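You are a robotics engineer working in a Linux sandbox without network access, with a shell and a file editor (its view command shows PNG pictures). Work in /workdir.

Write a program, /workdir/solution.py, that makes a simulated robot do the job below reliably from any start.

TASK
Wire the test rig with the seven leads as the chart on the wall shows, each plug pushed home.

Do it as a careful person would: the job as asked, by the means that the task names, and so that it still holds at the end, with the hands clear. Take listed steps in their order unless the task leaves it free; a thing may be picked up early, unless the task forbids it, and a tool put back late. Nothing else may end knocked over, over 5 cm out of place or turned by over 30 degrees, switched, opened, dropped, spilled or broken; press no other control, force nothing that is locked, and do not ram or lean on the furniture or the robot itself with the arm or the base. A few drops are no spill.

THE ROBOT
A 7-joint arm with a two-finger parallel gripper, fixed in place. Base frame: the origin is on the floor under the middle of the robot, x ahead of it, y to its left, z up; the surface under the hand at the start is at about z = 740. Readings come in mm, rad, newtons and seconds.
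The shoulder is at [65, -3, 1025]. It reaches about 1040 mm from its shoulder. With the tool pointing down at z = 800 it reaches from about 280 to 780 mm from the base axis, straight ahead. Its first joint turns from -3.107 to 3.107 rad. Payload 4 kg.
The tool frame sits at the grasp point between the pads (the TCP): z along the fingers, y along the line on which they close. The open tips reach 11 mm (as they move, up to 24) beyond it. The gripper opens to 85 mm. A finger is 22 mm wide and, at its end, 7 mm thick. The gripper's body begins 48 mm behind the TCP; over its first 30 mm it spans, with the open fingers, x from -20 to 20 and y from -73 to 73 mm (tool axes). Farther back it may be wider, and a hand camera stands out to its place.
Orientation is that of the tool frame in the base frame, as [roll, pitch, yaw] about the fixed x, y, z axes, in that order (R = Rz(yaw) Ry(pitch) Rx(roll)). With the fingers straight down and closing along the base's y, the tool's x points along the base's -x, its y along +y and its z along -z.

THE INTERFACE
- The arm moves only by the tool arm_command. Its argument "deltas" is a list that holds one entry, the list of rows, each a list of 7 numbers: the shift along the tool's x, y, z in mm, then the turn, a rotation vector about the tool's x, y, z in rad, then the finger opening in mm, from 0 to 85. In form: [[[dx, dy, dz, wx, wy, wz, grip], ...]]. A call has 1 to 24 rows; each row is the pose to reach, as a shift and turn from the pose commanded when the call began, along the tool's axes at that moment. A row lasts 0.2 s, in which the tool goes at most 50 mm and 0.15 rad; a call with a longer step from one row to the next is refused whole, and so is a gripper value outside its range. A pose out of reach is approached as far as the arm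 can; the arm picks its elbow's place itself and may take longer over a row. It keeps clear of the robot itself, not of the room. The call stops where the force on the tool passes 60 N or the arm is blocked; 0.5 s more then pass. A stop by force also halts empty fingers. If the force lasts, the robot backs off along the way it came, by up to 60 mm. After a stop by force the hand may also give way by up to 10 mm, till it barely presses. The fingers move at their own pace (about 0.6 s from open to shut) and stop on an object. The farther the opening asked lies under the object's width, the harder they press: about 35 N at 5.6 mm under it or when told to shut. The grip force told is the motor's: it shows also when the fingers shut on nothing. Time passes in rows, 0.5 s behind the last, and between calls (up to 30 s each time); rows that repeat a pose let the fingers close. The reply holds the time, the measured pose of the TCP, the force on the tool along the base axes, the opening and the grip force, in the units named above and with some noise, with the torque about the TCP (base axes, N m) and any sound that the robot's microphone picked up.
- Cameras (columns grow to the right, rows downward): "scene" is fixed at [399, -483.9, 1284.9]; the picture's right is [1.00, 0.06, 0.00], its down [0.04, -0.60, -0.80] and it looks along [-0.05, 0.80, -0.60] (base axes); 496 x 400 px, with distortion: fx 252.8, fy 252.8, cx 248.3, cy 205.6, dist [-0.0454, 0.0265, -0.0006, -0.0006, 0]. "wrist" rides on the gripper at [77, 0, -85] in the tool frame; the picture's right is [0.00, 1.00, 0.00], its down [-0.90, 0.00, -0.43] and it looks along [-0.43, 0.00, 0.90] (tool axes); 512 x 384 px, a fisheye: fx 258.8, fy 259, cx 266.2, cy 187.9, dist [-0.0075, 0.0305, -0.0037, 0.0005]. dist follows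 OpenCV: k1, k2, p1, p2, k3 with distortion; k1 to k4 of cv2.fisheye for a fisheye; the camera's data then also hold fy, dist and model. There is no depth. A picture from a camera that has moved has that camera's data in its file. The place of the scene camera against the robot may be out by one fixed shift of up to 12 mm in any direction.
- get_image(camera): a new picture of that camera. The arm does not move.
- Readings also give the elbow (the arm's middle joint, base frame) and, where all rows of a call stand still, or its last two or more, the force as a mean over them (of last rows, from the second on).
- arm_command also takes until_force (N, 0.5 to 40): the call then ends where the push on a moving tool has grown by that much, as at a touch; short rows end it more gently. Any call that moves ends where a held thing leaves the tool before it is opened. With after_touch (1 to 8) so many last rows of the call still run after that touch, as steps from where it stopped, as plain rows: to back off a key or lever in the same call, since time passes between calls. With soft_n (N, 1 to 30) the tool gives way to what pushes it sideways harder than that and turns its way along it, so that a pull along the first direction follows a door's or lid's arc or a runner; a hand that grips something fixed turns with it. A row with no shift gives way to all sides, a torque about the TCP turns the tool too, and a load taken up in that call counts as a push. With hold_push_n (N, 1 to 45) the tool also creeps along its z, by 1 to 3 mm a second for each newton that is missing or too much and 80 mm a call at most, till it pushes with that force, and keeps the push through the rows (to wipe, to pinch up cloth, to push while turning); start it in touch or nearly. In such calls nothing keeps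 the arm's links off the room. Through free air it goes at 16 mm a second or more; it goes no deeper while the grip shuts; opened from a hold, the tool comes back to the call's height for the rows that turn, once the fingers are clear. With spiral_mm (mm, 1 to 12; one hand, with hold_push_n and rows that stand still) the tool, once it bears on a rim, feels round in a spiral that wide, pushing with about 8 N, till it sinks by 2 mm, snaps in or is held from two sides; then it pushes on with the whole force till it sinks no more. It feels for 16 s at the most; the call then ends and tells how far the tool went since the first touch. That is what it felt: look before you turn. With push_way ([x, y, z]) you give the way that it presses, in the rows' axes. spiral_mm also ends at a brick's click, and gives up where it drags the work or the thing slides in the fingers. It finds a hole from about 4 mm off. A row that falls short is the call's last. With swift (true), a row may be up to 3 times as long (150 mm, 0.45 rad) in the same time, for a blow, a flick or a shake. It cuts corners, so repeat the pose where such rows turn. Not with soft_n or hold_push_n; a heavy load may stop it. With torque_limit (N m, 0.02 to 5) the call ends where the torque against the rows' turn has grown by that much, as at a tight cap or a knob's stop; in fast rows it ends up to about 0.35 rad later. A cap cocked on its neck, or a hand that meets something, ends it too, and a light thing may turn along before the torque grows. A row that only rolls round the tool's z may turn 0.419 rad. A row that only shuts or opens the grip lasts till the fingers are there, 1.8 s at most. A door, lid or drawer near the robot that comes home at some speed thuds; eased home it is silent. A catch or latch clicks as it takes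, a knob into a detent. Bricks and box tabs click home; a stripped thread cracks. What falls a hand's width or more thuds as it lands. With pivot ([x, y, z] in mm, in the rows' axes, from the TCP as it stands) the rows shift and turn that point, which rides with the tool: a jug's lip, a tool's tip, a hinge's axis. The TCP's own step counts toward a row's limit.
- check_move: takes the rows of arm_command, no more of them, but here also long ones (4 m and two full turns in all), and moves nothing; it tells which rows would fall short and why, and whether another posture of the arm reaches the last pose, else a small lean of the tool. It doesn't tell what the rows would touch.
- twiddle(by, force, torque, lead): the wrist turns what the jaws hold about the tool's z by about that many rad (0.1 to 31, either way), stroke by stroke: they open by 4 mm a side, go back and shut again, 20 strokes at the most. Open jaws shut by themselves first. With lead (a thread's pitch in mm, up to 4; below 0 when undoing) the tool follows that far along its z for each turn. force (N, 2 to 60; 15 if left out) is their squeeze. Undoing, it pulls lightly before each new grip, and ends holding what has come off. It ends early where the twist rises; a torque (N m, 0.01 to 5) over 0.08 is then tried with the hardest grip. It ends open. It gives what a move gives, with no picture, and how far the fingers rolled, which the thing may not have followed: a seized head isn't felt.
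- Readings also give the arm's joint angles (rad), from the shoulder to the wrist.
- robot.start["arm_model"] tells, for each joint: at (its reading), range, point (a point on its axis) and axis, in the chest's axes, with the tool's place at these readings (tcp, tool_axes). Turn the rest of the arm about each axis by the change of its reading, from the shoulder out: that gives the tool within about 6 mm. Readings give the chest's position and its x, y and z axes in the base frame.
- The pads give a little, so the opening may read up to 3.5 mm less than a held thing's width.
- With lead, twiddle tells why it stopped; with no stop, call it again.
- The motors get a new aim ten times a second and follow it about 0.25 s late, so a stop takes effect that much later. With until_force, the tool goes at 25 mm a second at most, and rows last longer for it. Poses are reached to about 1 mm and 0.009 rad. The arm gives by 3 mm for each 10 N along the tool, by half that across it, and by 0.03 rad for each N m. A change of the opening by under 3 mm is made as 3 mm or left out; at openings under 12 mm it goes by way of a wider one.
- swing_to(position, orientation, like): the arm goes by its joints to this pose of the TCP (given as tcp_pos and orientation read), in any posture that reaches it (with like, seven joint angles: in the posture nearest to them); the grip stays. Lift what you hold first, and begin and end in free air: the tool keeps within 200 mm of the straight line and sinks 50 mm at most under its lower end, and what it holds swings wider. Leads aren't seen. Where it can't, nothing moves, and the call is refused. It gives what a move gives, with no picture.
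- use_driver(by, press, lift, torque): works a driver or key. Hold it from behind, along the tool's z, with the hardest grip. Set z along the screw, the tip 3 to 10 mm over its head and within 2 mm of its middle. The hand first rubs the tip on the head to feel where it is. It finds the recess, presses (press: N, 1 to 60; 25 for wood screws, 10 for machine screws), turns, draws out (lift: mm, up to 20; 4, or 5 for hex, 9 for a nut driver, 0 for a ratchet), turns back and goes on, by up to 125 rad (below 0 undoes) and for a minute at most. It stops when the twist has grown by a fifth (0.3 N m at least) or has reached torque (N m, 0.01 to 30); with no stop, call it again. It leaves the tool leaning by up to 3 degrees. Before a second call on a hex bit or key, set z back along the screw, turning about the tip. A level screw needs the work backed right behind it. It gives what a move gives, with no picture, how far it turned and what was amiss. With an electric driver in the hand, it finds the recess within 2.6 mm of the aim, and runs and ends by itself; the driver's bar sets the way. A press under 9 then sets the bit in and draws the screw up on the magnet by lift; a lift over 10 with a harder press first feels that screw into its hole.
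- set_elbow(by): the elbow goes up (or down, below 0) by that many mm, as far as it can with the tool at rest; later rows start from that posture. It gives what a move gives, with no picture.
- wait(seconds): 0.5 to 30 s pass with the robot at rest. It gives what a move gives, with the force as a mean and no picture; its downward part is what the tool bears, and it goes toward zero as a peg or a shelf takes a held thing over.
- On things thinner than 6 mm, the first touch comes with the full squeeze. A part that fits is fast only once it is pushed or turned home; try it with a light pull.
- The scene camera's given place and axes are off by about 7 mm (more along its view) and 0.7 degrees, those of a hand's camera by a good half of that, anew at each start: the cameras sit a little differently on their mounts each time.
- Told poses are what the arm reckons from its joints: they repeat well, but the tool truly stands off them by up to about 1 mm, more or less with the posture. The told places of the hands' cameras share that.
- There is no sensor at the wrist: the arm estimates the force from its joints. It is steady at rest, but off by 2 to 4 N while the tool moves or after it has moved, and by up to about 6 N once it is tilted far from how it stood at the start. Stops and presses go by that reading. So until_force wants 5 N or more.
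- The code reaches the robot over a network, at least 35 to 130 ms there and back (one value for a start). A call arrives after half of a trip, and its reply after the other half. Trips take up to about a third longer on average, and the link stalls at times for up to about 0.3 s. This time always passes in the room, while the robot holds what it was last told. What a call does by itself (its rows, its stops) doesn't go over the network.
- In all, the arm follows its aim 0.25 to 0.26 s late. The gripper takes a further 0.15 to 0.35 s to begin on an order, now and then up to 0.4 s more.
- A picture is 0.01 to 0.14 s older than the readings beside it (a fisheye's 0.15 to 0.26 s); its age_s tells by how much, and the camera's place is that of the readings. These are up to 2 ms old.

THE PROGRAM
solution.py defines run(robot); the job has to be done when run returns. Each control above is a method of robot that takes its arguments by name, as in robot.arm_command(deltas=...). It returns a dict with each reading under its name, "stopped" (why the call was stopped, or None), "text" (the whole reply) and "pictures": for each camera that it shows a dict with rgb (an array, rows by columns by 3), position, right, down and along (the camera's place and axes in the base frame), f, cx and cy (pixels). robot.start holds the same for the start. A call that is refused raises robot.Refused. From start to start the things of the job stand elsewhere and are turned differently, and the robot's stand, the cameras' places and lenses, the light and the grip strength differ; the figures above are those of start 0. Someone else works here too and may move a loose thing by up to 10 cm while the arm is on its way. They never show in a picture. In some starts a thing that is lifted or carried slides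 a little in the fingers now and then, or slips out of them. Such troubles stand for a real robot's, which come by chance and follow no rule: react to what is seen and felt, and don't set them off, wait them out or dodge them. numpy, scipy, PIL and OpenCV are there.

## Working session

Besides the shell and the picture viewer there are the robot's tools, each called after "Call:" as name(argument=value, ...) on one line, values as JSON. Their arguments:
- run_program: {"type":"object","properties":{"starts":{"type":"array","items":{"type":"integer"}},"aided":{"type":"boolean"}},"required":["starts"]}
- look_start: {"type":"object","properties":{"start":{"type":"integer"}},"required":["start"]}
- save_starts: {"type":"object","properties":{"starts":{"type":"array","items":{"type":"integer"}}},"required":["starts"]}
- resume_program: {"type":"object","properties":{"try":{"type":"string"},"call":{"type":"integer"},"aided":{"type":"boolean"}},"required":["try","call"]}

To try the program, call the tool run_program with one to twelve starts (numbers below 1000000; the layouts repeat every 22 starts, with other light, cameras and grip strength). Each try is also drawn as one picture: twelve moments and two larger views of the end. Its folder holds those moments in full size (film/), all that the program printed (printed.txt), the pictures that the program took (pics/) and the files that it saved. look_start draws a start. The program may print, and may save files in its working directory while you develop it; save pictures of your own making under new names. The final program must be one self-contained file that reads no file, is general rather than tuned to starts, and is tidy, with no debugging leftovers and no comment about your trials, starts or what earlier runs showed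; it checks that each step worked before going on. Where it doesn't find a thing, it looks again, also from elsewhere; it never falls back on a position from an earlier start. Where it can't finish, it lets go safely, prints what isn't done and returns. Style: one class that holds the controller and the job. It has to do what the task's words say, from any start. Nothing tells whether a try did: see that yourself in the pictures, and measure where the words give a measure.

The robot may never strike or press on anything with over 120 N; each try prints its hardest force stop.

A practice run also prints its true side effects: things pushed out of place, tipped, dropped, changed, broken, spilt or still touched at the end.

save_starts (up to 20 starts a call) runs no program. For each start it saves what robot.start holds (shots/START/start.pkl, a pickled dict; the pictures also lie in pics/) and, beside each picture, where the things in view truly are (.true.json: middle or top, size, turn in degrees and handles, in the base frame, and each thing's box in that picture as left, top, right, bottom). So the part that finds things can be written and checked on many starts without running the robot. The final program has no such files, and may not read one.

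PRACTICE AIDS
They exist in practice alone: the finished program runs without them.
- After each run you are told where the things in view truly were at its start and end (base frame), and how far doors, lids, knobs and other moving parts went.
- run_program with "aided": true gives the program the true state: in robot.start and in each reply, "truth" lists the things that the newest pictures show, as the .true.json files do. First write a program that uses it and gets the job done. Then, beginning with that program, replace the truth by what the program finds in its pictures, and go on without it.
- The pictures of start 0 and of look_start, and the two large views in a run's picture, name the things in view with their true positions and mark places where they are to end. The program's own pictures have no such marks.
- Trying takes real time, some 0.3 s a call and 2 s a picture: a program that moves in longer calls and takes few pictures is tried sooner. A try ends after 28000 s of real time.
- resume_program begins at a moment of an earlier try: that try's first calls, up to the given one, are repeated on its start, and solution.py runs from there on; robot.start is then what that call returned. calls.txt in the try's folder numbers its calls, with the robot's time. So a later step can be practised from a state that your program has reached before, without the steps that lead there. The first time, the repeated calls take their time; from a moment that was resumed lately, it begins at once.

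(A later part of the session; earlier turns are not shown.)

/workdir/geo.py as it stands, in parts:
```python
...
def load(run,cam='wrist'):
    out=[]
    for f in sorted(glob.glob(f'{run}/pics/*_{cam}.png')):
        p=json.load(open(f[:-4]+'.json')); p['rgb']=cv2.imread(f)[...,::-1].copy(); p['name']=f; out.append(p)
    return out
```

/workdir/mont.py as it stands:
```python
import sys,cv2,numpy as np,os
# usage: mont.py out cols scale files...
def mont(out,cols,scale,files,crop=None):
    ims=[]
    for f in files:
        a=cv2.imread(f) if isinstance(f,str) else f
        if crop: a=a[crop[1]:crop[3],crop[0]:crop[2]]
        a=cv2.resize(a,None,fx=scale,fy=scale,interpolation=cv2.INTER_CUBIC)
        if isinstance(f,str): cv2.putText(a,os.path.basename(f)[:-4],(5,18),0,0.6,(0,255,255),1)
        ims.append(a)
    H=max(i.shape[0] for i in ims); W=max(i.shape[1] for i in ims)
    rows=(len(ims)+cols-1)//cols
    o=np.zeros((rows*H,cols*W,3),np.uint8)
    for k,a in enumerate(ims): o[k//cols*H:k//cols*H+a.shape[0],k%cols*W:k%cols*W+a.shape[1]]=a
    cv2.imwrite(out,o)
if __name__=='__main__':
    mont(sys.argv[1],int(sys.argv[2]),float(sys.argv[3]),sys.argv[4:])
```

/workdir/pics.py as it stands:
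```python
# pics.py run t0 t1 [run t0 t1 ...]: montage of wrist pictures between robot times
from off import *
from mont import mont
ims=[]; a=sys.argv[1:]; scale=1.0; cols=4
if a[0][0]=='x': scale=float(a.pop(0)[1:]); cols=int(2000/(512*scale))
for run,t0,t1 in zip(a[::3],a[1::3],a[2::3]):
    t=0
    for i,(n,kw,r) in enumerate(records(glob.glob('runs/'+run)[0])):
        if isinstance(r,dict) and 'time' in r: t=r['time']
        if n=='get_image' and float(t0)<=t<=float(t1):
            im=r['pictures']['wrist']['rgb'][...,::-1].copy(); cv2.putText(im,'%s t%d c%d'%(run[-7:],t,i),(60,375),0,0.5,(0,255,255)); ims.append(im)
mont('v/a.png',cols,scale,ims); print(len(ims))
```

Call:
run_program(starts=[3,5,6,9,10,13], aided=true)

```text
start 3: the program ran to its end; ended at 3361 s after 2103 calls; force stops 1, the hardest at 70 N; side effects: none; picture: runs/014_start3/film.png
truly, at the start (base frame, mm): red power lead middle [143.0, 554.0, 743.0]; red power plug middle [246.0, 608.0, 746.0], turned -74.0 degrees; red power plug middle [259.0, 562.0, 746.0], turned -74.0 degrees; yellow network lead middle [218.0, 350.0, 743.0]; yellow network plug middle [296.0, 437.0, 747.0], turned -54.0 degrees; yellow network plug middle [324.0, 399.0, 747.0], turned -54.0 degrees; red power lead middle [317.0, 347.0, 743.0]; red power plug middle [415.0, 414.0, 746.0], turned -77.0 degrees; red power plug middle [426.0, 367.0, 746.0], turned -77.0 degrees; blue usb lead middle [376.0, 250.0, 743.0]; blue usb plug middle [477.0, 307.0, 746.0], turned -73.0 degrees; blue usb plug middle [491.0, 261.0, 746.0], turned -73.0 degrees; black video lead middle [511.0, 224.0, 744.0]; black video plug middle [597.0, 305.0, 746.0], turned -67.0 degrees; black video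 plug middle [615.0, 261.0, 746.0], turned -67.0 degrees; green audio lead middle [463.0, 117.0, 742.0]
truly, at the end (base frame, mm): red power lead middle [263.0, 531.0, 760.0]; red power plug middle [295.0, 652.0, 780.0], turned -45.0 degrees; red power plug middle [385.0, 562.0, 780.0], turned -45.0 degrees; yellow network lead middle [335.0, 472.0, 765.0]; yellow network plug middle [331.0, 618.0, 780.0], turned -45.0 degrees; yellow network plug middle [480.0, 469.0, 780.0], turned -45.0 degrees; red power lead middle [398.0, 397.0, 761.0]; red power plug middle [423.0, 524.0, 780.0], turned -45.0 degrees; red power plug middle [512.0, 435.0, 780.0], turned -45.0 degrees; blue usb lead middle [528.0, 269.0, 760.0]; blue usb plug middle [546.0, 400.0, 780.0], turned -43.0 degrees; blue usb plug middle [659.0, 287.0, 780.0], turned -46.0 degrees; black video lead middle [613.0, 179.0, 752.0]; black video plug middle [616.0, 308.0, 746.0], turned -28.0 degrees; black video plug middle [693.0, 252.0, 779.0], turned -42.0 degrees; green audio lead middle [770.0, 43.0, 749.0]
 (0, 6) 12.0 -2.6 [23. -2. -6.] 12.0 
3169 halted [-194. -386.  773.] stopped in row 2: the force on the tool changed by as much as was asked; the commanded pose now lies on the row's line, as far along as the tool got []
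3176 survey 1 gre(-205,-368,104,1.3)
3176 pairs green [3]
3176 == socket 8 green tilt None
3177 tug [-205. -370.] pinch [-196. -405.  110.    5.] goal [-185. -320.]
3186 pinched 2.4
3201 survey 1 gre(-190,-313,90,1.4)
3201 pairs green [8]
3201 == socket 8 green tilt 15
3206 plug [-190.6 -313.6] 89 [6.0, 0.0, 26.0, 0.04, -0.04]
3212 gripped 12.0 43.7 [15.4  0.  30.3]
3220   push (0, 0) 12.0 1.1 [16. -2. -5.] 12.0 
3222   push (0, 0) 16.0 1.5 [23. -2. -4.] 12.0 
3226   push (0, -3) 12.0 0.4 [20. -1. -3.] 12.0 
3227   push (0, -3) 16.0 0.5 [26. -0. -4.] 12.0 
3232   push (0, 3) 12.0 4.9 [11. -0. -1.] 12.0 
3233   push (0, 3) 16.0 4.9 [19. -1. -2.] 12.0 
3234   push (0, 3) 20.0 5.0 [26. -2. -2.] 12.0 
3238   push (3, 0) 12.0 0.3 [18. -1. -5.] 12.0 
3240   push (3, 0) 16.0 0.4 [25. -2. -5.] 12.0 
3244   push (-3, 0) 12.0 0.5 [17. -1. -5.] 12.0 
3246   push (-3, 0) 16.0 0.5 [25. -3. -6.] 12.0 
3250   push (0, -6) 12.0 0.6 [18. -3. -5.] 12.0 
3251   push (0, -6) 16.0 0.5 [23. -2. -3.] 12.0 
3256   push (0, 6) 12.0 0.6 [17. -1. -6.] 12.0 
3257   push (0, 6) 16.0 0.6 [23. -2. -6.] 12.0 
3273 survey 1 gre(-190,-328,90,1.4)
3273 pairs green [2]
3273 == socket 8 green tilt 15
3278 plug [-189.8 -330.2] 91 [6.0, 2.5, 21.0, 0.5, 0.5]
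3284 gripped 12.0 43.6 [15.1  0.  30.4]
3292   push (0, 0) 12.0 4.4 [10. -1.  0.] 12.0 
3294   push (0, 0) 16.0 5.2 [16. -2. -0.] 12.0 
3295   push (0, 0) 20.0 5.5 [22. -2. -1.] 12.0 
3299   push (0, -3) 12.0 5.4 [11. -1. -4.] 12.0 
3301   push (0, -3) 16.0 5.5 [17. -1. -4.] 12.0 
3302   push (0, -3) 20.0 5.4 [23. -1. -3.] 12.0 
3306   push (0, 3) 12.0 -0.5 [19. -2. -5.] 12.0 
3308   push (0, 3) 16.0 -0.5 [23. -2. -5.] 12.0 
3312   push (3, 0) 12.0 -0.6 [20. -1. -6.] 12.0 
3313   push (3, 0) 16.0 -0.6 [23. -1. -5.] 12.0 
3317   push (-3, 0) 12.0 -0.3 [21. -1. -4.] 12.0 
3319   push (-3, 0) 16.0 -0.3 [27. -2. -7.] 12.0 
3323   push (0, -6) 12.0 -0.5 [18. -0. -6.] 12.0 
3324   push (0, -6) 16.0 -0.5 [24. -1. -7.] 12.0 
3329   push (0, 6) 12.0 -0.3 [20. -1. -5.] 12.0 
3330   push (0, 6) 16.0 -0.4 [24. -1. -5.] 12.0 
3351 halted [-188. -396.  934.] None ['out of reach, approached as far as the arm can: row 2 (row 2: joint 3, 4, 6 at its end (1 is at the shoulder); short by 23.0 mm and 0.017 rad)']
Not plugged in: console AUDIO

start 5: the program ran to its end; ended at 511 s after 358 calls; force stops 0; side effects: none; picture: runs/014_start5/film.png
truly, at the start (base frame, mm): red power lead middle [74.0, 536.0, 743.0]; red power plug middle [158.0, 615.0, 746.0], turned -59.0 degrees; red power plug middle [183.0, 573.0, 746.0], turned -59.0 degrees; yellow network lead middle [209.0, 479.0, 743.0]; yellow network plug middle [281.0, 577.0, 747.0], turned -45.0 degrees; yellow network plug middle [307.0, 533.0, 747.0], turned -45.0 degrees; red power lead middle [236.0, 394.0, 743.0]; red power plug middle [316.0, 473.0, 746.0], turned -57.0 degrees; red power plug middle [341.0, 445.0, 746.0], turned -56.0 degrees; blue usb lead middle [362.0, 276.0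, 743.0]; blue usb plug middle [408.0, 381.0, 746.0], turned -35.0 degrees; blue usb plug middle [437.0, 360.0, 746.0], turned -29.0 degrees; black video lead middle [422.0, 268.0, 745.0]; black video plug middle [517.0, 339.0, 746.0], turned -62.0 degrees; black video plug middle [531.0, 292.0, 746.0], turned -63.0 degrees; green audio lead middle [564.0, 183.0, 742.0]
truly, at the end (base frame, mm): red power lead middle [192.0, 601.0, 761.0]; red power plug middle [225.0, 722.0, 780.0], turned -45.0 degrees; red power plug middle [314.0, 633.0, 780.0], turned -45.0 degrees; yellow network lead middle [265.0, 543.0, 761.0]; yellow network plug middle [261.0, 689.0, 780.0], turned -44.0 degrees; yellow network plug middle [409.0, 540.0, 780.0], turned -46.0 degrees; red power lead middle [319.0, 474.0, 761.0]; red power plug middle [352.0, 595.0, 780.0], turned -45.0 degrees; red power plug middle [442.0, 505.0, 780.0], turned -45.0 degrees; blue usb lead middle [458.0, 339.0, 763.0]; blue usb plug middle [476.0, 471.0, 780.0], turned -44.0 degrees; blue usb plug middle [589.0, 358.0, 780.0], turned -45.0 degrees; black video lead middle [492.0, 306.0, 762.0]; black video plug middle [510.0, 436.0, 780.0], turned -45.0 degrees; black video plug middle [623.0, 324.0, 780.0], turned -45.0 degrees; green audio lead middle [556.0, 254.0, 767.0]
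349   push (0, 0) 18.5 7.9 [19. -1. -3.] 18.0 heard: snap
353 out 9 -0.8
356 survey 1 blu(-134,-3,57,1.5)
356 pairs blue [1]
356 == socket 6 blue tilt 15
360 plug [-134.    -2.7] 57 [6.0, -4.5, 32.0, 0.05, 0.02]
365 gripped 18.0 42.6 [14.9 -0.  30. ]
373   push (0, 0) 6.5 2.4 [ 8.  2. -0.] 18.0 
374   push (0, 0) 10.5 3.3 [13. -0. -2.] 18.0 
376   push (0, 0) 14.5 7.8 [10.  0.  1.] 18.0 heard: snap
377   push (0, 0) 18.5 7.8 [17. -0. -1.] 18.0 heard: snap
381 out 6 -0.8
384 survey 1 gre(-39,-258,-11,1.4) gre(-50,-304,-14,1.4) bla(-132,-304,11,1.3) bla(-122,-350,9,1.2)
384 pairs green [0]
384 pairs black [0]
384 == socket 8 green tilt 35
388 plug [ -41.3 -257.5] -13 [6.0, 0.0, 26.0, 0.0, -0.08]
394 gripped 12.0 42.9 [10.8 -0.  33.3]
401   push (0, 0) 12.0 7.5 [11.  0. -0.] 12.0 
402   push (0, 0) 16.0 8.2 [16.  0. -2.] 12.0 
404   push (0, 0) 20.0 8.9 [20.  1. -1.] 12.0 
405   push (0, 0) 24.0 13.1 [18. -1. -0.] 12.0 heard: snap
406   push (0, 0) 28.0 13.2 [26. -1. -3.] 12.0 heard: snap
410 out 8 -0.5
413 survey 1 gre(-49,-301,-39,1.4)
413 pairs green [0]
413 == socket 12 green tilt 35
416 plug [ -50. -301.] -39 [6.0, 0.0, 26.0, 0.0, -0.08]
422 gripped 12.0 42.7 [10.5 -0.  33.6]
429   push (0, 0) 12.0 8.1 [10. -2. -2.] 12.0 
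431   push (0, 0) 16.0 9.1 [12. -2. -1.] 12.0 
432   push (0, 0) 20.0 13.2 [13.  1.  1.] 12.0 heard: snap
433   push (0, 0) 24.0 13.2 [21. -0. -2.] 12.0 heard: snap
437 out 12 0.0
440 survey 1 bla(-133,-304,11,1.4) bla(-123,-350,9,1.2)
440 pairs black [0]
440 == socket 13 black tilt 35
443 plug [-122.1 -351.1] 12 [6.0, 0.0, 35.0, 0.0, -0.08]
448 gripped 21.2 43.1 [10.8 -0.  33.7]
455   push (0, 0) 6.5 1.6 [10. -2. -3.] 21.2 
456   push (0, 0) 10.5 3.5 [13.  0. -2.] 21.2 
457   push (0, 0) 14.5 7.6 [12. -0.  1.] 21.2 heard: snap
459   push (0, 0) 18.5 7.6 [19. -2. -2.] 21.2 heard: snap
463 out 13 -1.0
465 survey 1 bla(-78,-260,38,1.4)
465 pairs black [11]
465 == socket 11 black tilt 15
468 plug [ -78.3 -260.9] 40 [6.0, 0.0, 35.0, 0.0, -0.08]
474 gripped 20.8 42.7 [15.5 -0.  29.9]
481   push (0, 0) 6.5 2.6 [ 6.  1. -0.] 20.8 
483   push (0, 0) 10.5 3.7 [11. -1. -1.] 20.8 
484   push (0, 0) 14.5 8.5 [12. -0.  2.] 20.8 heard: snap
485   push (0, 0) 18.5 8.5 [20. -2. -2.] 20.8 heard: snap
490 out 11 -0.3
491 out 12 -0.1
491 out 13 -0.4
494 out 9 -0.0
494 out 10 0.2
494 out 11 0.2
495 out 7 -0.5
495 out 8 -0.9
497 out 4 -0.1
497 out 5 -0.4
497 out 6 0.0
499 out 2 0.5
499 out 3 0.4
500 out 0 -0.0
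500 out 1 -0.2
All seven leads are plugged in.

start 6: the program ran to its end; ended at 596 s after 382 calls; force stops 0; side effects: none; picture: runs/014_start6/film.png
truly, at the start (base frame, mm): red power lead middle [184.0, 428.0, 743.0]; red power plug middle [230.0, 534.0, 746.0], turned -36.0 degrees; red power plug middle [269.0, 506.0, 746.0], turned -36.0 degrees; yellow network lead middle [285.0, 328.0, 744.0]; yellow network plug middle [296.0, 445.0, 747.0], turned -15.0 degrees; yellow network plug middle [341.0, 431.0, 747.0], turned -17.0 degrees; red power lead middle [331.0, 279.0, 743.0]; red power plug middle [399.0, 373.0, 746.0], turned -41.0 degrees; red power plug middle [428.0, 339.0, 746.0], turned -48.0 degrees; blue usb lead middle [398.0, 222.0, 743.0]; blue usb plug middle [491.0, 289.0, 746.0], turned -67.0 degrees; blue usb plug middle [511.0, 245.0, 746.0], turned -67.0 degrees; black video lead middle [498.0, 128.0, 743.0]; black video plug middle [572.0, 217.0, 746.0], turned -52.0 degrees; black video plug middle [602.0, 179.0, 746.0], turned -52.0 degrees; green audio lead middle [547.0, -41.0, 742.0]
truly, at the end (base frame, mm): red power lead middle [263.0, 460.0, 761.0]; red power plug middle [295.0, 581.0, 780.0], turned -45.0 degrees; red power plug middle [385.0, 491.0, 780.0], turned -45.0 degrees; yellow network lead middle [335.0, 402.0, 763.0]; yellow network plug middle [331.0, 547.0, 780.0], turned -44.0 degrees; yellow network plug middle [480.0, 399.0, 780.0], turned -46.0 degrees; red power lead middle [391.0, 332.0, 760.0]; red power plug middle [423.0, 454.0, 780.0], turned -45.0 degrees; red power plug middle [512.0, 364.0, 780.0], turned -45.0 degrees; blue usb lead middle [528.0, 198.0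, 762.0]; blue usb plug middle [546.0, 330.0, 780.0], turned -44.0 degrees; blue usb plug middle [659.0, 217.0, 780.0], turned -45.0 degrees; black video lead middle [562.0, 164.0, 762.0]; black video plug middle [581.0, 295.0, 780.0], turned -45.0 degrees; black video plug middle [693.0, 183.0, 780.0], turned -46.0 degrees; green audio lead middle [627.0, 112.0, 767.0]
.  1. -2.] 12.9 
442   push (0, 0) 11.0 4.4 [12.  1. -2.] 12.9 
444   push (0, 0) 15.0 7.3 [13.  0.  1.] 12.9 
445   push (0, 0) 19.0 8.9 [16.  1.  0.] 12.9 heard: snap
446   push (0, 0) 23.0 8.9 [24.  1. -3.] 12.9 heard: snap
450 out 2 -0.5
455 survey 1 gre(-167,-217,29,1.3) gre(-190,-175,29,1.3) bla(-115,-293,18,1.5) bla(-99,-338,15,1.5)
455 pairs green [0]
455 pairs black [0]
455 == socket 13 black tilt 35
458 plug [-101.8 -339.2] 17 [6.0, 0.0, 35.0, 0.0, -0.08]
464 gripped 21.1 41.9 [11.2  0.  34.9]
470   push (0, 0) 6.5 1.1 [ 8. -1. -1.] 21.1 
472   push (0, 0) 10.5 2.4 [12. -1. -1.] 21.1 
473   push (0, 0) 14.5 3.4 [15. -3. -1.] 21.1 
474   push (0, 0) 18.5 3.5 [19. -4. -1.] 21.1 
476   push (0, 0) 22.5 7.7 [20. -3.  0.] 21.1 heard: snap
477   push (0, 0) 26.5 7.8 [26. -5. -2.] 21.1 heard: snap
482 out 13 -0.6
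485 survey 1 bla(-78,-259,38,1.4)
485 pairs black [7]
485 == socket 11 black tilt 15
488 plug [ -78.8 -259.8] 41 [6.0, 0.0, 35.0, 0.0, -0.08]
494 gripped 20.7 41.9 [16.  -0.  30.9]
501   push (0, 0) 6.5 0.9 [ 6.  0. -0.] 20.7 
503   push (0, 0) 10.5 1.6 [11. -2. -1.] 20.7 
504   push (0, 0) 14.5 3.1 [14. -3. -1.] 20.7 
505   push (0, 0) 18.5 6.3 [17. -3.  0.] 20.7 
507   push (0, 0) 22.5 8.4 [19. -2.  1.] 20.7 heard: snap
508   push (0, 0) 26.5 8.4 [25. -3. -1.] 20.7 heard: snap
512 out 11 0.1
515 survey 1 gre(-191,-176,32,1.3) gre(-166,-217,29,1.3)
515 pairs green [0]
515 == socket 8 green tilt 15
518 plug [-191.6 -175.7] 30 [6.0, 0.0, 26.0, 0.02, -0.06]
525 gripped 11.8 42.2 [16.4 -0.  30.9]
532   push (0, 0) 12.0 7.0 [ 8. -0. -1.] 11.8 
534   push (0, 0) 16.0 7.9 [12. -1. -1.] 11.8 
535   push (0, 0) 20.0 8.4 [17. -1. -0.] 11.8 
537   push (0, 0) 24.0 9.2 [22. -2. -1.] 11.8 
538   push (0, 0) 28.0 13.2 [21. -2.  1.] 11.8 heard: snap
540   push (0, 0) 32.0 13.1 [26. -2.  0.] 11.8 heard: snap
544 out 8 -0.8
547 survey 1 gre(-151,-222,-59,1.3)
547 pairs green [2]
547 == socket 12 green tilt 35
551 plug [-151.4 -221.6] -60 [6.0, 0.0, 26.0, 0.0, -0.08]
557 gripped 11.8 41.3 [10.6  0.  34.1]
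566   push (0, 0) 12.0 7.1 [ 9. -2. -3.] 11.8 
567   push (0, 0) 16.0 8.4 [12. -3. -2.] 11.8 
568   push (0, 0) 20.0 11.6 [13. -2. -1.] 11.8 heard: snap
570   push (0, 0) 24.0 12.4 [18. -3. -2.] 11.8 heard: snap
574 out 12 -0.4
576 out 12 0.9
576 out 13 0.6
577 out 9 0.5
577 out 10 0.5
577 out 11 0.5
579 out 7 -0.2
579 out 8 -0.0
581 out 4 0.5
581 out 5 0.4
581 out 6 0.5
583 out 2 -0.1
583 out 3 -0.0
584 out 0 0.1
584 out 1 0.1
All seven leads are plugged in.

start 9: the program ran to its end; ended at 569 s after 374 calls; force stops 0; side effects: none; picture: runs/014_start9/film.png
truly, at the start (base frame, mm): red power lead middle [344.0, 337.0, 743.0]; red power plug middle [459.0, 323.0, 746.0], turned -109.0 degrees; red power plug middle [443.0, 278.0, 746.0], turned -109.0 degrees; yellow network lead middle [488.0, 241.0, 744.0]; yellow network plug middle [608.0, 249.0, 747.0], turned -113.0 degrees; yellow network plug middle [589.0, 205.0, 747.0], turned -113.0 degrees; red power lead middle [486.0, 170.0, 743.0]; red power plug middle [599.0, 142.0, 746.0], turned -116.0 degrees; red power plug middle [578.0, 99.0, 746.0], turned -116.0 degrees; blue usb lead middle [380.0, -10.0, 743.0]; blue usb plug middle [489.0, 28.0, 746.0], turned -83.0 degrees; blue usb plug middle [495.0, -20.0, 746.0], turned -83.0 degrees; black video lead middle [490.0, -157.0, 743.0]; black video plug middle [587.0, -96.0, 746.0], turned -70.0 degrees; black video plug middle [604.0, -141.0, 746.0], turned -70.0 degrees; green audio lead middle [486.0, -312.0, 742.0]
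truly, at the end (base frame, mm): red power lead middle [511.0, 290.0, 761.0]; red power plug middle [619.0, 352.0, 780.0], turned -90.0 degrees; red power plug middle [620.0, 225.0, 780.0], turned -90.0 degrees; yellow network lead middle [525.0, 183.0, 762.0]; yellow network plug middle [621.0, 303.0, 780.0], turned -90.0 degrees; yellow network plug middle [621.0, 93.0, 780.0], turned -90.0 degrees; red power lead middle [517.0, 134.0, 761.0]; red power plug middle [620.0, 172.0, 780.0], turned -90.0 degrees; red power plug middle [620.0, 45.0, 780.0], turned -91.0 degrees; blue usb lead middle [514.0, -83.0, 763.0]; blue usb plug middle [619.0, -3.0, 780.0], turned -90.0 degrees; blue usb plug middle [619.0, -163.0, 780.0], turned -90.0 degrees; black video lead middle [514.0, -131.0, 761.0]; black video plug middle [619.0, -52.0, 780.0], turned -89.0 degrees; black video plug middle [619.0, -211.0, 780.0], turned -90.0 degrees; green audio lead middle [524.0, -209.0, 765.0]
7.0 0.7 [10.  1. -3.] 13.2 
401   push (0, 0) 11.0 3.2 [12.  2. -2.] 12.9 
402   push (0, 0) 15.0 3.9 [16.  0. -1.] 12.9 
404   push (0, 0) 19.0 8.3 [14.  2.  0.] 12.9 heard: snap
405   push (0, 0) 23.0 8.3 [22.  3. -3.] 12.9 heard: snap
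410 out 2 0.1
415 survey 1 gre(-62,-229,36,1.4) gre(-33,-266,36,1.4) bla(-97,-374,9,1.5) bla(-105,-327,9,1.4)
415 pairs green [0]
415 pairs black [0]
415 == socket 12 green tilt 35
418 plug [ -34.2 -268.3] 39 [6.0, 0.0, 26.0, 0.0, -0.08]
424 gripped 12.0 42.0 [10.9 -0.  34. ]
431   push (0, 0) 12.0 8.5 [ 9. -1. -2.] 12.0 
432   push (0, 0) 16.0 10.7 [11. -1. -0.] 12.0 
434   push (0, 0) 20.0 13.3 [12. -1.  2.] 12.0 heard: snap
435   push (0, 0) 24.0 13.3 [20. -2. -1.] 12.0 heard: snap
439 out 12 -0.4
442 survey 1 gre(-63,-229,32,1.4)
442 pairs green [0]
442 == socket 8 green tilt 15
445 plug [ -64.7 -230.4] 36 [6.0, 0.0, 26.0, 0.01, -0.07]
450 gripped 12.0 41.9 [15.9  0.  30.7]
458   push (0, 0) 12.0 8.4 [ 5.  0. -2.] 12.0 
459   push (0, 0) 16.0 9.3 [ 8. -0.  0.] 12.0 
461   push (0, 0) 20.0 13.3 [8. 1. 2.] 12.0 heard: snap
462   push (0, 0) 24.0 13.8 [14.  1.  1.] 12.0 heard: snap
466 out 8 -0.5
469 survey 1 bla(-97,-374,9,1.5) bla(-105,-327,9,1.5)
469 pairs black [0]
469 == socket 13 black tilt 35
472 plug [ -97.8 -375. ] 10 [6.0, 0.0, 35.0, 0.0, -0.08]
478 gripped 20.7 41.7 [10.6 -0.  34.2]
484   push (0, 0) 6.5 0.7 [10. -0. -1.] 20.7 
486   push (0, 0) 10.5 1.0 [15. -3. -1.] 20.7 
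487   push (0, 0) 14.5 2.6 [18. -3. -1.] 20.7 
488   push (0, 0) 18.5 7.2 [19. -2.  1.] 20.7 heard: snap
490   push (0, 0) 22.5 7.3 [22. -3. -1.] 20.7 heard: snap
494 out 13 -1.4
496 survey 1 bla(-41,-289,15,1.4)
496 pairs black [11]
496 == socket 11 black tilt 35
500 plug [ -41.6 -289.6] 16 [6.0, 2.5, 30.0, 2.75, 2.75]
503 tug [ -41. -290.] pinch [-104. -310.   17.   20.] goal [-106. -320.]
511 pinched 3.6
522 survey 1 bla(-135,-263,65,1.5)
522 pairs black [15]
522 == socket 11 black tilt 15
526 plug [-135. -263.] 64 [10.0, 2.25, 35.0, 0.01, -0.0]
532 gripped 21.3 42.0 [19.6  0.  31.3]
540   push (0, 0) 6.5 2.6 [ 7. -0. -2.] 20.7 
541   push (0, 0) 10.5 4.0 [11. -1.  0.] 20.7 
543   push (0, 0) 14.5 7.6 [11. -1.  1.] 20.7 heard: snap
544   push (0, 0) 18.5 9.0 [13. -0. -1.] 20.7 heard: snap
548 out 11 -0.4
549 out 12 0.0
549 out 13 -0.3
551 out 9 0.0
551 out 10 0.4
551 out 11 -0.1
553 out 7 -0.5
553 out 8 -0.4
554 out 4 0.4
554 out 5 0.1
554 out 6 0.1
556 out 2 -0.3
556 out 3 -0.5
558 out 0 0.4
558 out 1 0.5
All seven leads are plugged in.

start 10: the program ran to its end; ended at 632 s after 406 calls; force stops 0; side effects: none; picture: runs/014_start10/film.png
truly, at the start (base frame, mm): red power lead middle [98.0, 531.0, 743.0]; red power plug middle [164.0, 626.0, 746.0], turned -47.0 degrees; red power plug middle [197.0, 591.0, 746.0], turned -47.0 degrees; yellow network lead middle [246.0, 511.0, 743.0]; yellow network plug middle [315.0, 605.0, 747.0], turned -48.0 degrees; yellow network plug middle [347.0, 569.0, 747.0], turned -48.0 degrees; red power lead middle [347.0, 387.0, 743.0]; red power plug middle [379.0, 499.0, 746.0], turned -28.0 degrees; red power plug middle [421.0, 476.0, 746.0], turned -28.0 degrees; blue usb lead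 middle [429.0, 313.0, 743.0]; blue usb plug middle [444.0, 427.0, 746.0], turned -21.0 degrees; blue usb plug middle [490.0, 412.0, 746.0], turned -20.0 degrees; black video lead middle [434.0, 245.0, 744.0]; black video plug middle [537.0, 298.0, 746.0], turned -74.0 degrees; black video plug middle [547.0, 256.0, 746.0], turned -72.0 degrees; green audio lead middle [536.0, 97.0, 742.0]
truly, at the end (base frame, mm): red power lead middle [227.0, 566.0, 761.0]; red power plug middle [260.0, 687.0, 780.0], turned -45.0 degrees; red power plug middle [350.0, 597.0, 780.0], turned -45.0 degrees; yellow network lead middle [300.0, 508.0, 763.0]; yellow network plug middle [296.0, 654.0, 780.0], turned -45.0 degrees; yellow network plug middle [445.0, 505.0, 780.0], turned -45.0 degrees; red power lead middle [355.0, 438.0, 760.0]; red power plug middle [387.0, 560.0, 780.0], turned -45.0 degrees; red power plug middle [477.0, 470.0, 780.0], turned -45.0 degrees; blue usb lead middle [493.0, 304.0, 763.0]; blue usb plug middle [511.0, 436.0, 780.0], turned -44.0 degrees; blue usb plug middle [624.0, 323.0, 780.0], turned -45.0 degrees; black video lead middle [527.0, 270.0, 761.0]; black video plug middle [546.0, 401.0, 780.0], turned -44.0 degrees; black video plug middle [658.0, 289.0, 780.0], turned -46.0 degrees; green audio lead middle [591.0, 219.0, 765.0]
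40 plug [-123.5 -227.1] -2 [6.0, 0.0, 26.0, 0.04, -0.04]
446 gripped 11.9 35.7 [15.4  0.  30.9]
454   push (0, 0) 12.0 7.9 [ 8. -1. -2.] 11.9 
455   push (0, 0) 16.0 8.3 [13.  1. -2.] 11.9 
456   push (0, 0) 20.0 9.3 [16.  1. -1.] 11.9 
458   push (0, 0) 24.0 11.1 [19. -1. -2.] 11.9 
459   push (0, 0) 28.0 13.9 [21. -1. -1.] 11.9 heard: snap
461   push (0, 0) 32.0 14.0 [26.  0. -2.] 11.9 heard: snap
465 out 8 -1.1
468 survey 1 gre(-119,-271,-50,1.4)
468 pairs green [1]
468 == socket 12 green tilt 35
471 plug [-119.7 -271.3] -52 [6.0, 0.0, 26.0, 0.01, -0.07]
477 gripped 11.9 34.9 [10.8 -0.  34.8]
485   push (0, 0) 12.0 7.4 [ 8. -4. -2.] 11.9 
487   push (0, 0) 16.0 8.4 [14. -5. -2.] 11.9 
488   push (0, 0) 20.0 9.5 [16. -4. -2.] 11.9 
489   push (0, 0) 24.0 13.1 [16.  0. -0.] 11.9 heard: snap
491   push (0, 0) 28.0 13.1 [25. -1. -3.] 11.9 heard: snap
495 out 12 -0.8
498 survey 1 bla(-113,-315,0,1.5) bla(-113,-363,0,1.5)
498 pairs black [0]
498 == socket 13 black tilt 35
500 plug [-113.2 -364.1] 0 [6.0, 0.0, 35.0, 0.0, -0.08]
506 gripped 21.1 34.5 [10.5  0.  34.3]
513   push (0, 0) 6.5 1.0 [ 9. -1.  0.] 20.7 
514   push (0, 0) 10.5 2.6 [15. -3. -0.] 20.7 
516   push (0, 0) 14.5 4.1 [19. -2.  0.] 20.7 
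517   push (0, 0) 18.5 4.1 [24. -3. -0.] 20.7 
519   push (0, 0) 22.5 7.9 [23. -3.  2.] 20.7 heard: snap
523 out 13 0.6
526 survey 1 bla(-50,-283,24,1.4)
526 pairs black [11]
526 == socket 11 black tilt 35
530 plug [ -50. -283.] 25 [6.0, 4.5, 35.0, 2.07, 2.03]
533 tug [ -49. -283.] pinch [-110. -309.   23.    5.] goal [-109. -323.]
541 pinched 3.7
552 survey 1 bla(-132,-259,72,1.3)
552 pairs black [13]
552 == socket 11 black tilt 15
556 plug [-131.4 -261. ] 63 [14.0, 2.5, 30.0, 4.0, 4.08]
561 tug [-131. -260.] pinch [-146. -293.   66.    5.] goal [-156. -285.]
571 pinched 6.1
582 survey 1 bla(-171,-264,81,1.2)
582 pairs black [6]
582 == socket 11 black tilt 15
587 plug [-171.5 -263.5] 78 [6.0, 0.0, 35.0, 0.02, -0.06]
593 gripped 21.1 34.8 [15.7  0.  31. ]
601   push (0, 0) 6.5 2.8 [ 6. -2. -1.] 21.1 
602   push (0, 0) 10.5 3.1 [11. -1. -1.] 21.1 
604   push (0, 0) 14.5 4.6 [15. -1. -0.] 21.1 
605   push (0, 0) 18.5 8.3 [18. -2.  0.] 21.1 heard: snap
606   push (0, 0) 22.5 9.4 [20. -2. -0.] 21.1 heard: snap
610 out 11 -0.3
612 out 12 -0.0
612 out 13 -0.0
614 out 9 -0.4
614 out 10 0.1
614 out 11 -0.0
616 out 7 -0.6
616 out 8 -0.8
617 out 4 0.0
617 out 5 -0.6
617 out 6 -0.4
619 out 2 -0.1
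619 out 3 -0.4
621 out 0 0.1
621 out 1 -0.1
All seven leads are plugged in.

start 13: the program ran to its end; ended at 1348 s after 819 calls; force stops 0; side effects: none; picture: runs/014_start13/film.png
truly, at the start (base frame, mm): red power lead middle [313.0, 193.0, 743.0]; red power plug middle [423.0, 230.0, 746.0], turned -83.0 degrees; red power plug middle [429.0, 182.0, 746.0], turned -83.0 degrees; yellow network lead middle [347.0, 104.0, 743.0]; yellow network plug middle [458.0, 140.0, 747.0], turned -84.0 degrees; yellow network plug middle [463.0, 92.0, 747.0], turned -84.0 degrees; red power lead middle [383.0, -22.0, 744.0]; red power plug middle [479.0, 44.0, 747.0], turned -67.0 degrees; red power plug middle [496.0, -2.0, 746.0], turned -66.0 degrees; blue usb lead middle [360.0, -18.0, 744.0]; blue usb plug middle [463.0, -75.0, 747.0], turned -130.0 degrees; blue usb plug middle [430.0, -106.0, 746.0], turned -129.0 degrees; black video lead middle [392.0, -195.0, 743.0]; black video plug middle [505.0, -218.0, 746.0], turned -113.0 degrees; black video plug middle [486.0, -262.0, 746.0], turned -113.0 degrees; green audio lead middle [422.0, -386.0, 742.0]
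truly, at the end (base frame, mm): red power lead middle [461.0, 188.0, 761.0]; red power plug middle [570.0, 252.0, 780.0], turned -90.0 degrees; red power plug middle [570.0, 125.0, 780.0], turned -90.0 degrees; yellow network lead middle [471.0, 97.0, 761.0]; yellow network plug middle [571.0, 203.0, 780.0], turned -89.0 degrees; yellow network plug middle [571.0, -7.0, 780.0], turned -91.0 degrees; red power lead middle [487.0, -43.0, 770.0]; red power plug middle [570.0, 72.0, 780.0], turned -89.0 degrees; red power plug middle [570.0, -55.0, 780.0], turned -90.0 degrees; blue usb lead middle [484.0, -139.0, 768.0]; blue usb plug middle [569.0, -102.0, 780.0], turned -91.0 degrees; blue usb plug middle [569.0, -262.0, 780.0], turned -92.0 degrees; black video lead middle [464.0, -232.0, 761.0]; black video plug middle [569.0, -152.0, 780.0], turned -90.0 degrees; black video plug middle [569.0, -311.0, 780.0], turned -90.0 degrees; green audio lead middle [474.0, -314.0, 765.0]
(-157,387,-2,1.2) red(-149,372,0,1.1)
1064 pairs red [1]
1064 == socket 2 red tilt 15
1067 not there
1090 survey 7 red(-156,386,-2,1.2) red(-188,370,165,0.9)
1090 pairs red [8]
1090 == socket 2 red tilt 15
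1092 plug [-156.   385.4] -3 [14.0, 4.5, 27.0, 0.54, 0.58]
1096 missed 27.2
1119 survey 7 red(-156,387,0,1.3) red(-146,372,2,1.2)
1119 pairs red [8]
1119 == socket 0 red tilt 15
1122 not there
1148 survey 7 red(-148,363,0,1.0)
1150 tug [-233.  394.] pinch [-269.  394.    6.    5.] goal [-178.  324.]
1158 pinched 2.4
Setback: a red plug was not found
1180 survey 2 red(-113,378,27,1.3) red(-117,354,32,1.1)
1180 pairs red [12]
1180 == socket 0 red tilt 15
1184 plug [-115.4  376.5] 26 [6.0, 2.5, 22.0, 2.06, 2.06]
1188 halted [-125.  375.  779.] stopped in row 2: the force on the tool changed by as much as was asked; the commanded pose now lies on the row's line, as far along as the tool got []
1188 missed 21.9
1194 tug [-116.  376.] pinch [-159.  356.   23.    5.] goal [-131.  311.]
1203 pinched 3.2
1232 survey 6 red(-117,303,32,1.2) red(-130,313,27,1.2)
1232 pairs red [18]
1232 == socket 2 red tilt 15
1235 plug [-117.6  301.9] 33 [6.0, 0.0, 18.0, 8.32, 8.33]
1239 tug [-119.  302.] pinch [-179.  262.   34.    5.] goal [-178.  266.]
1248 pinched 2.4
1259 survey 1 red(-165,295,20,1.5) red(-175,267,36,1.3)
1259 pairs red [16]
1259 == socket 2 red tilt 15
1262 plug [-176.1  267.1] 34 [14.0, 0.0, 27.0, 0.03, 0.03]
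1269 gripped 12.8 42.6 [23.2 -0.  32.3]
1276   push (0, 0) 7.0 2.6 [7. 0. 0.] 12.8 
1278   push (0, 0) 11.0 3.4 [13.  1. -2.] 12.8 
1279   push (0, 0) 15.0 4.3 [16.  0. -1.] 12.8 
1280   push (0, 0) 19.0 7.3 [18.  1.  1.] 12.8 
1282   push (0, 0) 23.0 8.9 [20.  0. -0.] 12.8 heard: snap
1283   push (0, 0) 27.0 8.9 [26.  0. -1.] 12.8 heard: snap
1288 out 2 -0.5
1290 survey 1 red(-151,334,65,1.5)
1290 pairs red [6]
1290 == socket 0 red tilt 15
1295 plug [-151.4  333.8] 66 [6.0, 0.0, 27.0, 0.0, -0.08]
1301 gripped 12.8 43.0 [15.3  0.  30.3]
1309   push (0, 0) 7.0 3.2 [6. 1. 1.] 13.3 
1311   push (0, 0) 11.0 4.3 [10.  1.  1.] 12.8 
1312   push (0, 0) 15.0 5.7 [13.  1.  0.] 12.8 
1314   push (0, 0) 19.0 9.3 [12. -0.  2.] 12.8 heard: snap
1315   push (0, 0) 23.0 9.4 [18.  0. -0.] 12.8 heard: snap
1319 out 0 -0.4
1321 out 0 -0.0
1321 out 1 0.5
1322 out 2 0.1
1322 out 3 0.0
1324 out 4 0.1
1324 out 5 -0.1
1324 out 6 0.4
1326 out 7 -0.3
1326 out 8 -0.5
1328 out 9 0.1
1328 out 10 0.1
1328 out 11 -0.1
1330 out 12 -0.3
1330 out 13 0.1
All seven leads are plugged in.
```

```bash
cd /workdir && cat > brief.py <<'EOF'
import sys,re
args=sys.argv[1:]; t0,t1=0,1e9
if args[0][0].isdigit(): t0,t1=float(args.pop(0)),float(args.pop(0))
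for run in args:
    print('#####',run); line=''; last=None; now=0
    def flush():
        global line,last
        if last: line+=last; last=None
    for l in open(run+'/printed.txt'):
        l=l.rstrip(); t,_,r=l.partition(' '); r=r.strip()
        if t.isdigit(): now=int(t)
        if not t0<=now<=t1: continue
        if r.startswith('push'):
            m=re.search(r'push (\(.*?\)) (\S+) (\S+) \[\s*(\S+)\s+(\S+)\s+(\S+)\]',r)
            o='' if m[1]=='(0, 0)' else m[1].replace(' ','')
            if last and o!=lasto: flush()
            lasto=o; last=' %s%s@%d%s'%(o,m[3],float(m[4]),'!' if 'snap' in r else ''); continue
        flush()
        if r.startswith('survey'):
            print(line); w=r.split(); low=[x for x in w[2:] if float(x[-4:-1])<1.15]; line=t+' sv'+w[1]+(' LOW '+' '.join(low) if low else '')
        elif r.startswith('pairs'):
            if ',' in r: line+=' '+r[6:9]+re.sub(r'.*\[(\d+), (\d+).*',r'[\1/\2]',r)
        elif r.startswith('=='): w=r.split(); line+=' S%s %s t%s'%(w[2],w[3][:3],w[5])
        elif r.startswith('plug '): 
            m=re.match(r'plug \[\s*(\S+)\s+(\S+)\s*\] (\S+) (.*)',r); g=eval(m[4]); line+=' (%d,%d,%s)'%(float(m[1]),float(m[2]),m[3])+(' b%d/%d/%.1f'%(g[0],g[2],g[3]) if g else ' nogrip')
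        elif r.startswith('gripped'): line+=' w'+r.split()[1]
        elif r.startswith('out'):
            if abs(float(r.split()[2]))>1.3: line+=' OUT%s:%s'%tuple(r.split()[1:])
        elif r.startswith('halted'): line+=' halt'+re.sub(r'\s+',',',re.search(r'\[\s*(.*?)\]',r)[1]).replace('.','')+(':touch' if 'as was asked' in r else ':'+r.split(']',1)[1][:70])
        elif r.startswith('tug'): line+=' '+re.sub(r'\s+',' ',r).replace('.','').replace('[ ','[')
        else: line+=' | '+(l if not t.isdigit() else r)[:90]
    flush(); print(line)
EOF
python3 brief.py 0 1500 runs/014_start3 runs/014_start13
```

```text
##### runs/014_start3
 | rig [ 2.2  1.7 -3.9] [3 4 5 5 4 5 4 5 4 4 6 5 3 3] 0.19
65 sv3 red[74/213] bla[14/179] S0 red t15 (-81,369,-29) b6/27/0.0 w13.2 8.1@23!
99 sv2 red[31/189] S2 red t15 (-77,292,-34) b6/27/0.0 w12.8 9.0@18!
131 sv3 bla[15/209] S3 red t15 (-98,112,-32) b6/27/0.0 w12.8 9.1@22!
160 sv1 S5 red t15 (-118,70,-53) b6/27/0.0 w12.8 8.5@18!
192 sv3 bla[14/208] S1 yel t15 (-168,214,-8) b6/30/0.1 w15.9 11.4@18!
221 sv1 S4 yel t15 (-154,160,-71) b6/30/0.0 w15.9 11.5@23!
254 sv2 bla[14/210] S7 bla t15 (-45,-93,-23) b6/35/0.0 w20.8 9.3@26!
288 sv2 bla[17/197] S10 bla t15 (-62,-139,-17) b6/35/0.0 w21.2 8.1@22!
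317 sv2 S13 bla t35 (-58,-366,16) b6/35/0.0 w20.8 7.7@23! OUT13:-1.5
345 sv1 S11 bla t35 (-33,-303,11) b10/35/0.0 w21.2 8.1@18!
374 sv2 S8 gre t15 (-159,-107,-5) b14/26/1.9 tug [-161 -106] pinch [-209 -103 -5 5] goal [-116 -126] | pinched 2.8
402 sv2 S8 gre t15 (-116,-125,-6) b6/26/0.0 w12.0 8.8@25 (0,-3)-0.3@21 (0,3)7.0@22 (3,0)0.1@24 (-3,0)0.2@24 (0,-6)0.1@25 (0,6)5.4@24 halt-142,-123,774:touch
477 sv2 S12 gre t35 (-142,-182,-32) b14/26/2.2 tug [-142 -182] pinch [-190 -125 -113 5] goal [-177 -187] | pinched 3.2 halt-199,-117,789:touch halt-175,-157,894: stopped in row 6: the force on the tool passed its limit at 70 N (the | Setback: stopped in row 6: the force on the tool passed its limit at 70 N (the readings ar
513 sv2 S8 gre t35 (-122,-106,-16) b14/26/0.0 w12.0 0.3@26 (0,-3)-0.0@25 (0,3)0.2@27 (3,0)0.0@27 (-3,0)0.2@27 (0,-6)0.1@26 (0,6)0.3@27
592 sv2 S12 gre t35 (-141,-183,-32) b6/17/1.8 halt-154,-175,773:touch | missed 17.2 tug [-141 -186] pinch [-178 -167 -25 5] goal [-176 -146] | pinched 2.4
626 sv2 S12 gre t35 (-173,-145,-24) b6/26/0.0 w12.0 12.9@19!
655 sv1 S8 gre t15 (-129,-117,59) b6/26/0.0 w12.0 0.7@26 (0,-3)0.9@23 (0,3)4.8@26 (3,0)0.6@25 (-3,0)0.8@26 (0,-6)0.6@25 (0,6)0.6@25
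723 sv1 S8 gre t35 (-138,-132,65) b6/21/0.3 w12.0 1.4@21 (0,-3)1.2@21 (0,3)5.3@22 (3,0)2.1@22 (-3,0)2.0@21 (0,-6)2.0@22 (0,6)5.6@23
799 sv2 S8 gre t15 (-147,-149,66) b6/21/1.5 w12.0 0.7@25 (0,-3)0.7@24 (0,3)4.4@21 (3,0)1.0@25 (-3,0)1.1@23 (0,-6)0.9@22 (0,6)4.4@21
869 sv2 S9 blu t15 (-152,-50,-29) b6/32/0.1 w18.0 8.3@24!
897 sv1 S6 blu t15 (-117,-5,50) b6/32/0.0 w18.0 8.1@23!
926 sv1 S8 gre t35 (-153,-165,67) b6/21/1.9 w12.0 1.7@25 (0,-3)1.8@25 (0,3)5.1@26 (3,0)1.7@24 (-3,0)1.9@24 (0,-6)1.5@24 (0,6)5.3@24
996 sv1 S8 gre t15 (-161,-182,67) b14/26/0.0 w12.0 1.3@24 (0,-3)1.3@26 (0,3)4.7@25 (3,0)1.5@25 (-3,0)1.4@24 (0,-6)1.5@25 (0,6)5.0@24
1067 sv1 S8 gre t35 (-172,-196,67) b14/26/0.2 w12.0 1.3@26 (0,-3)1.6@25 (0,3)5.1@25 (3,0)1.4@26 (-3,0)1.5@25 (0,-6)1.6@24 (0,6)5.4@22
1137 sv1 S8 gre t15 (-191,-206,77) b14/26/0.0 w12.0 4.3@26 (0,-3)0.4@24 (0,3)4.1@25 (3,0)0.4@22 (-3,0)0.4@26 (0,-6)0.4@24 (0,6)0.5@21
1205 sv1 S8 gre t35 (-200,-221,83) b6/26/0.1 w12.0 1.5@26 (0,-3)1.7@23 (0,3)5.5@27 (3,0)1.5@26 (-3,0)1.7@24 (0,-6)1.5@23 (0,6)1.6@23 halt-205,-253,771:touch
1276 sv1 S8 gre t15 (-201,-238,90) b6/26/0.1 w12.0 1.6@24 (0,-3)1.5@22 (0,3)5.2@23 (3,0)1.4@21 (-3,0)1.5@25 (0,-6)1.5@25 (0,6)5.3@22
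1354 sv1 S8 gre t35 (-206,-256,89) b10/26/0.1 w12.0 1.2@24 (0,-3)1.1@23 (0,3)5.5@22 (3,0)1.0@25 (-3,0)1.3@23 (0,-6)1.3@23 (0,6)5.7@22
1426 sv1 S8 gre t15 (-206,-275,89) b6/26/0.1 w12.0 4.9@26 (0,-3)0.3@23 (0,3)4.8@23 (3,0)0.3@24 (-3,0)0.3@26 (0,-6)0.3@26 (0,6)0.2@24
1498 sv1 S8 gre t25
##### runs/014_start13
 | rig [ 0.3 -1.   5. ] [1 3 5 5 5 5 2 5 3 5 5 5 3 3] 0.11
100 sv3 red[13/140] bla[67/205] S7 bla t15 (-79,-105,-23) b6/35/0.0 w20.7 8.5@17!
130 sv1 bla[77/276] S10 bla t15 (-93,-150,-41) b6/35/0.0 w21.2 8.6@23!
167 sv3 red[13/171] S6 blu t15 (-121,37,-40) b6/27/0.4 w18.0 4.9@25 (0,-3)-0.6@22 (0,3)4.1@25 (3,0)4.6@39 (-3,0)0.5@23 (0,-6)0.2@22 (0,6)0.3@26
276 sv3 red[34/153] S9 blu t15 (-126,-56,-41) b14/27/1.1 w18.0 8.4@23!
308 sv1 S6 blu t35 (-79,40,35) b6/27/0.3 halt-90,30,770:touch w18.0 5.6@21!
358 sv3 red[38/261] S1 yel t15 (-128,252,6) b6/30/0.0 w16.0 11.9@18!
391 sv1 S4 yel t15 (-93,193,-43) b6/30/0.0 w16.0 7.3@26 (0,-3)-0.8@22 (0,3)-1.8@25 (3,0)-1.6@25 (-3,0)-1.6@23 (0,-6)-1.5@23 (0,6)-1.8@25
469 sv1 S4 yel t35 (-96,194,-47) b6/30/0.0 w16.0 10.4@26!
518 sv7 red[30/315] S0 red t15 | not there
548 sv7 LOW red(-152,359,-14,0.9) red[17/304] S0 red t15 | not there
571 sv7 LOW red(-189,369,167,0.9) S12 gre t35 (-49,-249,24) b6/26/0.0 w12.1 12.8@27!
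608 sv1 S8 gre t15 (-69,-205,24) b14/26/1.8 tug [-70 -206] pinch [-102 -221 25 5] goal [-100 -231] | pinched 2.7
632 sv1 S8 gre t15 (-95,-226,32) b6/26/0.0 w12.1 13.1@23!
683 sv7 LOW red(-155,360,-14,0.9) red[16/311] S0 red t15 | not there
710 sv7 LOW red(-185,369,162,0.8) red[40/299] S2 red t15 | not there
742 sv7 LOW red(-192,368,167,0.8) red(-151,358,-11,0.8) red[34/303] S0 red tNone
763 sv7 red[20/316] S0 red t15 | not there
786 sv7 LOW red(-198,367,15,0.7) red[25/302] S2 red t15 | not there
816 sv7 LOW red(-189,370,167,0.8) S13 bla t35 (-45,-367,30) b6/35/0.0 w20.7 8.4@21!
852 sv2 S11 bla t35 (-32,-308,10) b14/35/9.7 tug [-32 -309] pinch [-103 -320 8 20] goal [-102 -329] | pinched 3.2
879 sv1 S11 bla t15 (-141,-261,65) b14/30/0.2 w20.7 8.4@24!
937 sv7 red[19/317] S0 red t15 | not there
960 sv7 LOW red(-151,359,-14,0.9) red[18/305] S5 red t15 (-97,61,71) b6/27/0.0 w13.3 9.4@28!
1014 sv7 red[23/293] S3 red t15 (-181,82,88) b6/27/0.0 w12.8 9.6@21!
1064 sv7 LOW red(-149,372,0,1.1) S2 red t15 | not there
1090 sv7 LOW red(-188,370,165,0.9) S2 red t15 (-156,385,-3) b14/27/0.5 | missed 27.2
1119 sv7 S0 red t15 | not there
1148 sv7 LOW red(-148,363,0,1.0) tug [-233 394] pinch [-269 394 6 5] goal [-178 324] | pinched 2.4 | Setback: a red plug was not found
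1180 sv2 LOW red(-117,354,32,1.1) S0 red t15 (-115,376,26) b6/22/2.1 halt-125,375,779:touch | missed 21.9 tug [-116 376] pinch [-159 356 23 5] goal [-131 311] | pinched 3.2
1232 sv6 S2 red t15 (-117,301,33) b6/18/8.3 tug [-119 302] pinch [-179 262 34 5] goal [-178 266] | pinched 2.4
1259 sv1 S2 red t15 (-176,267,34) b14/27/0.0 w12.8 8.9@26!
1290 sv1 S0 red t15 (-151,333,66) b6/27/0.0 w12.8 9.4@18! | All seven leads are plugged in.
```

```bash
cd /workdir && awk '$1>=402 && $1<=430' runs/014_start3/printed.txt | cut -c1-100; python3 - <<'EOF'
import pickle
log=pickle.load(open('/workdir/runs/014_start3/log.pkl','rb'))
for i,(n,kw,r) in enumerate(log):
    if n=='get_image' and i>280:
        print(i,r.keys()); print([t for t in r['truth'] if 'green' in str(t)][:3]); break
EOF
python3 pics.py x0.95 014_start3 376 530
```

```text
402 survey 2 blu(-129,-7,-29,1.5) blu(-152,-49,-26,1.5) gre(-115,-126,-2,1.4) gre(-158,-163,2,1.2)
402 pairs blue [0]
402 pairs green [8]
402 == socket 8 green tilt 15
405 plug [-116.1 -125.7] -6 [6.0, 0.0, 26.0, 0.01, -0.07]
411 gripped 12.0 43.4 [15.5  0.  31.2]
418   push (0, 0) 12.0 7.2 [ 7. -0. -1.] 12.0 
419   push (0, 0) 16.0 7.9 [13. -1. -1.] 12.0 
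420   push (0, 0) 20.0 8.7 [18. -1. -3.] 12.0 
422   push (0, 0) 24.0 8.7 [26. -3. -3.] 12.0 
423   push (0, 0) 28.0 8.7 [26. -2. -2.] 12.0 
424   push (0, 0) 32.0 8.7 [25. -1.  1.] 12.0 
426   push (0, 0) 36.0 8.7 [25.  0.  0.] 12.0 
427   push (0, 0) 40.0 8.8 [25.  1.  1.] 12.0 
319 dict_keys(['stopped', 'text', 'taken', 'truth', 'pictures', 'state'])
[{'name': 'green audio lead', 'centre': [472.0, 160.0, 744.0], 'corners': [[405.0, 120.0, 742.0], [571.0, 171.0, 746.0], [539.0, 211.0, 754.0], [397.0, 151.0, 742.0]], 'top_z': 757.0}]
16
```

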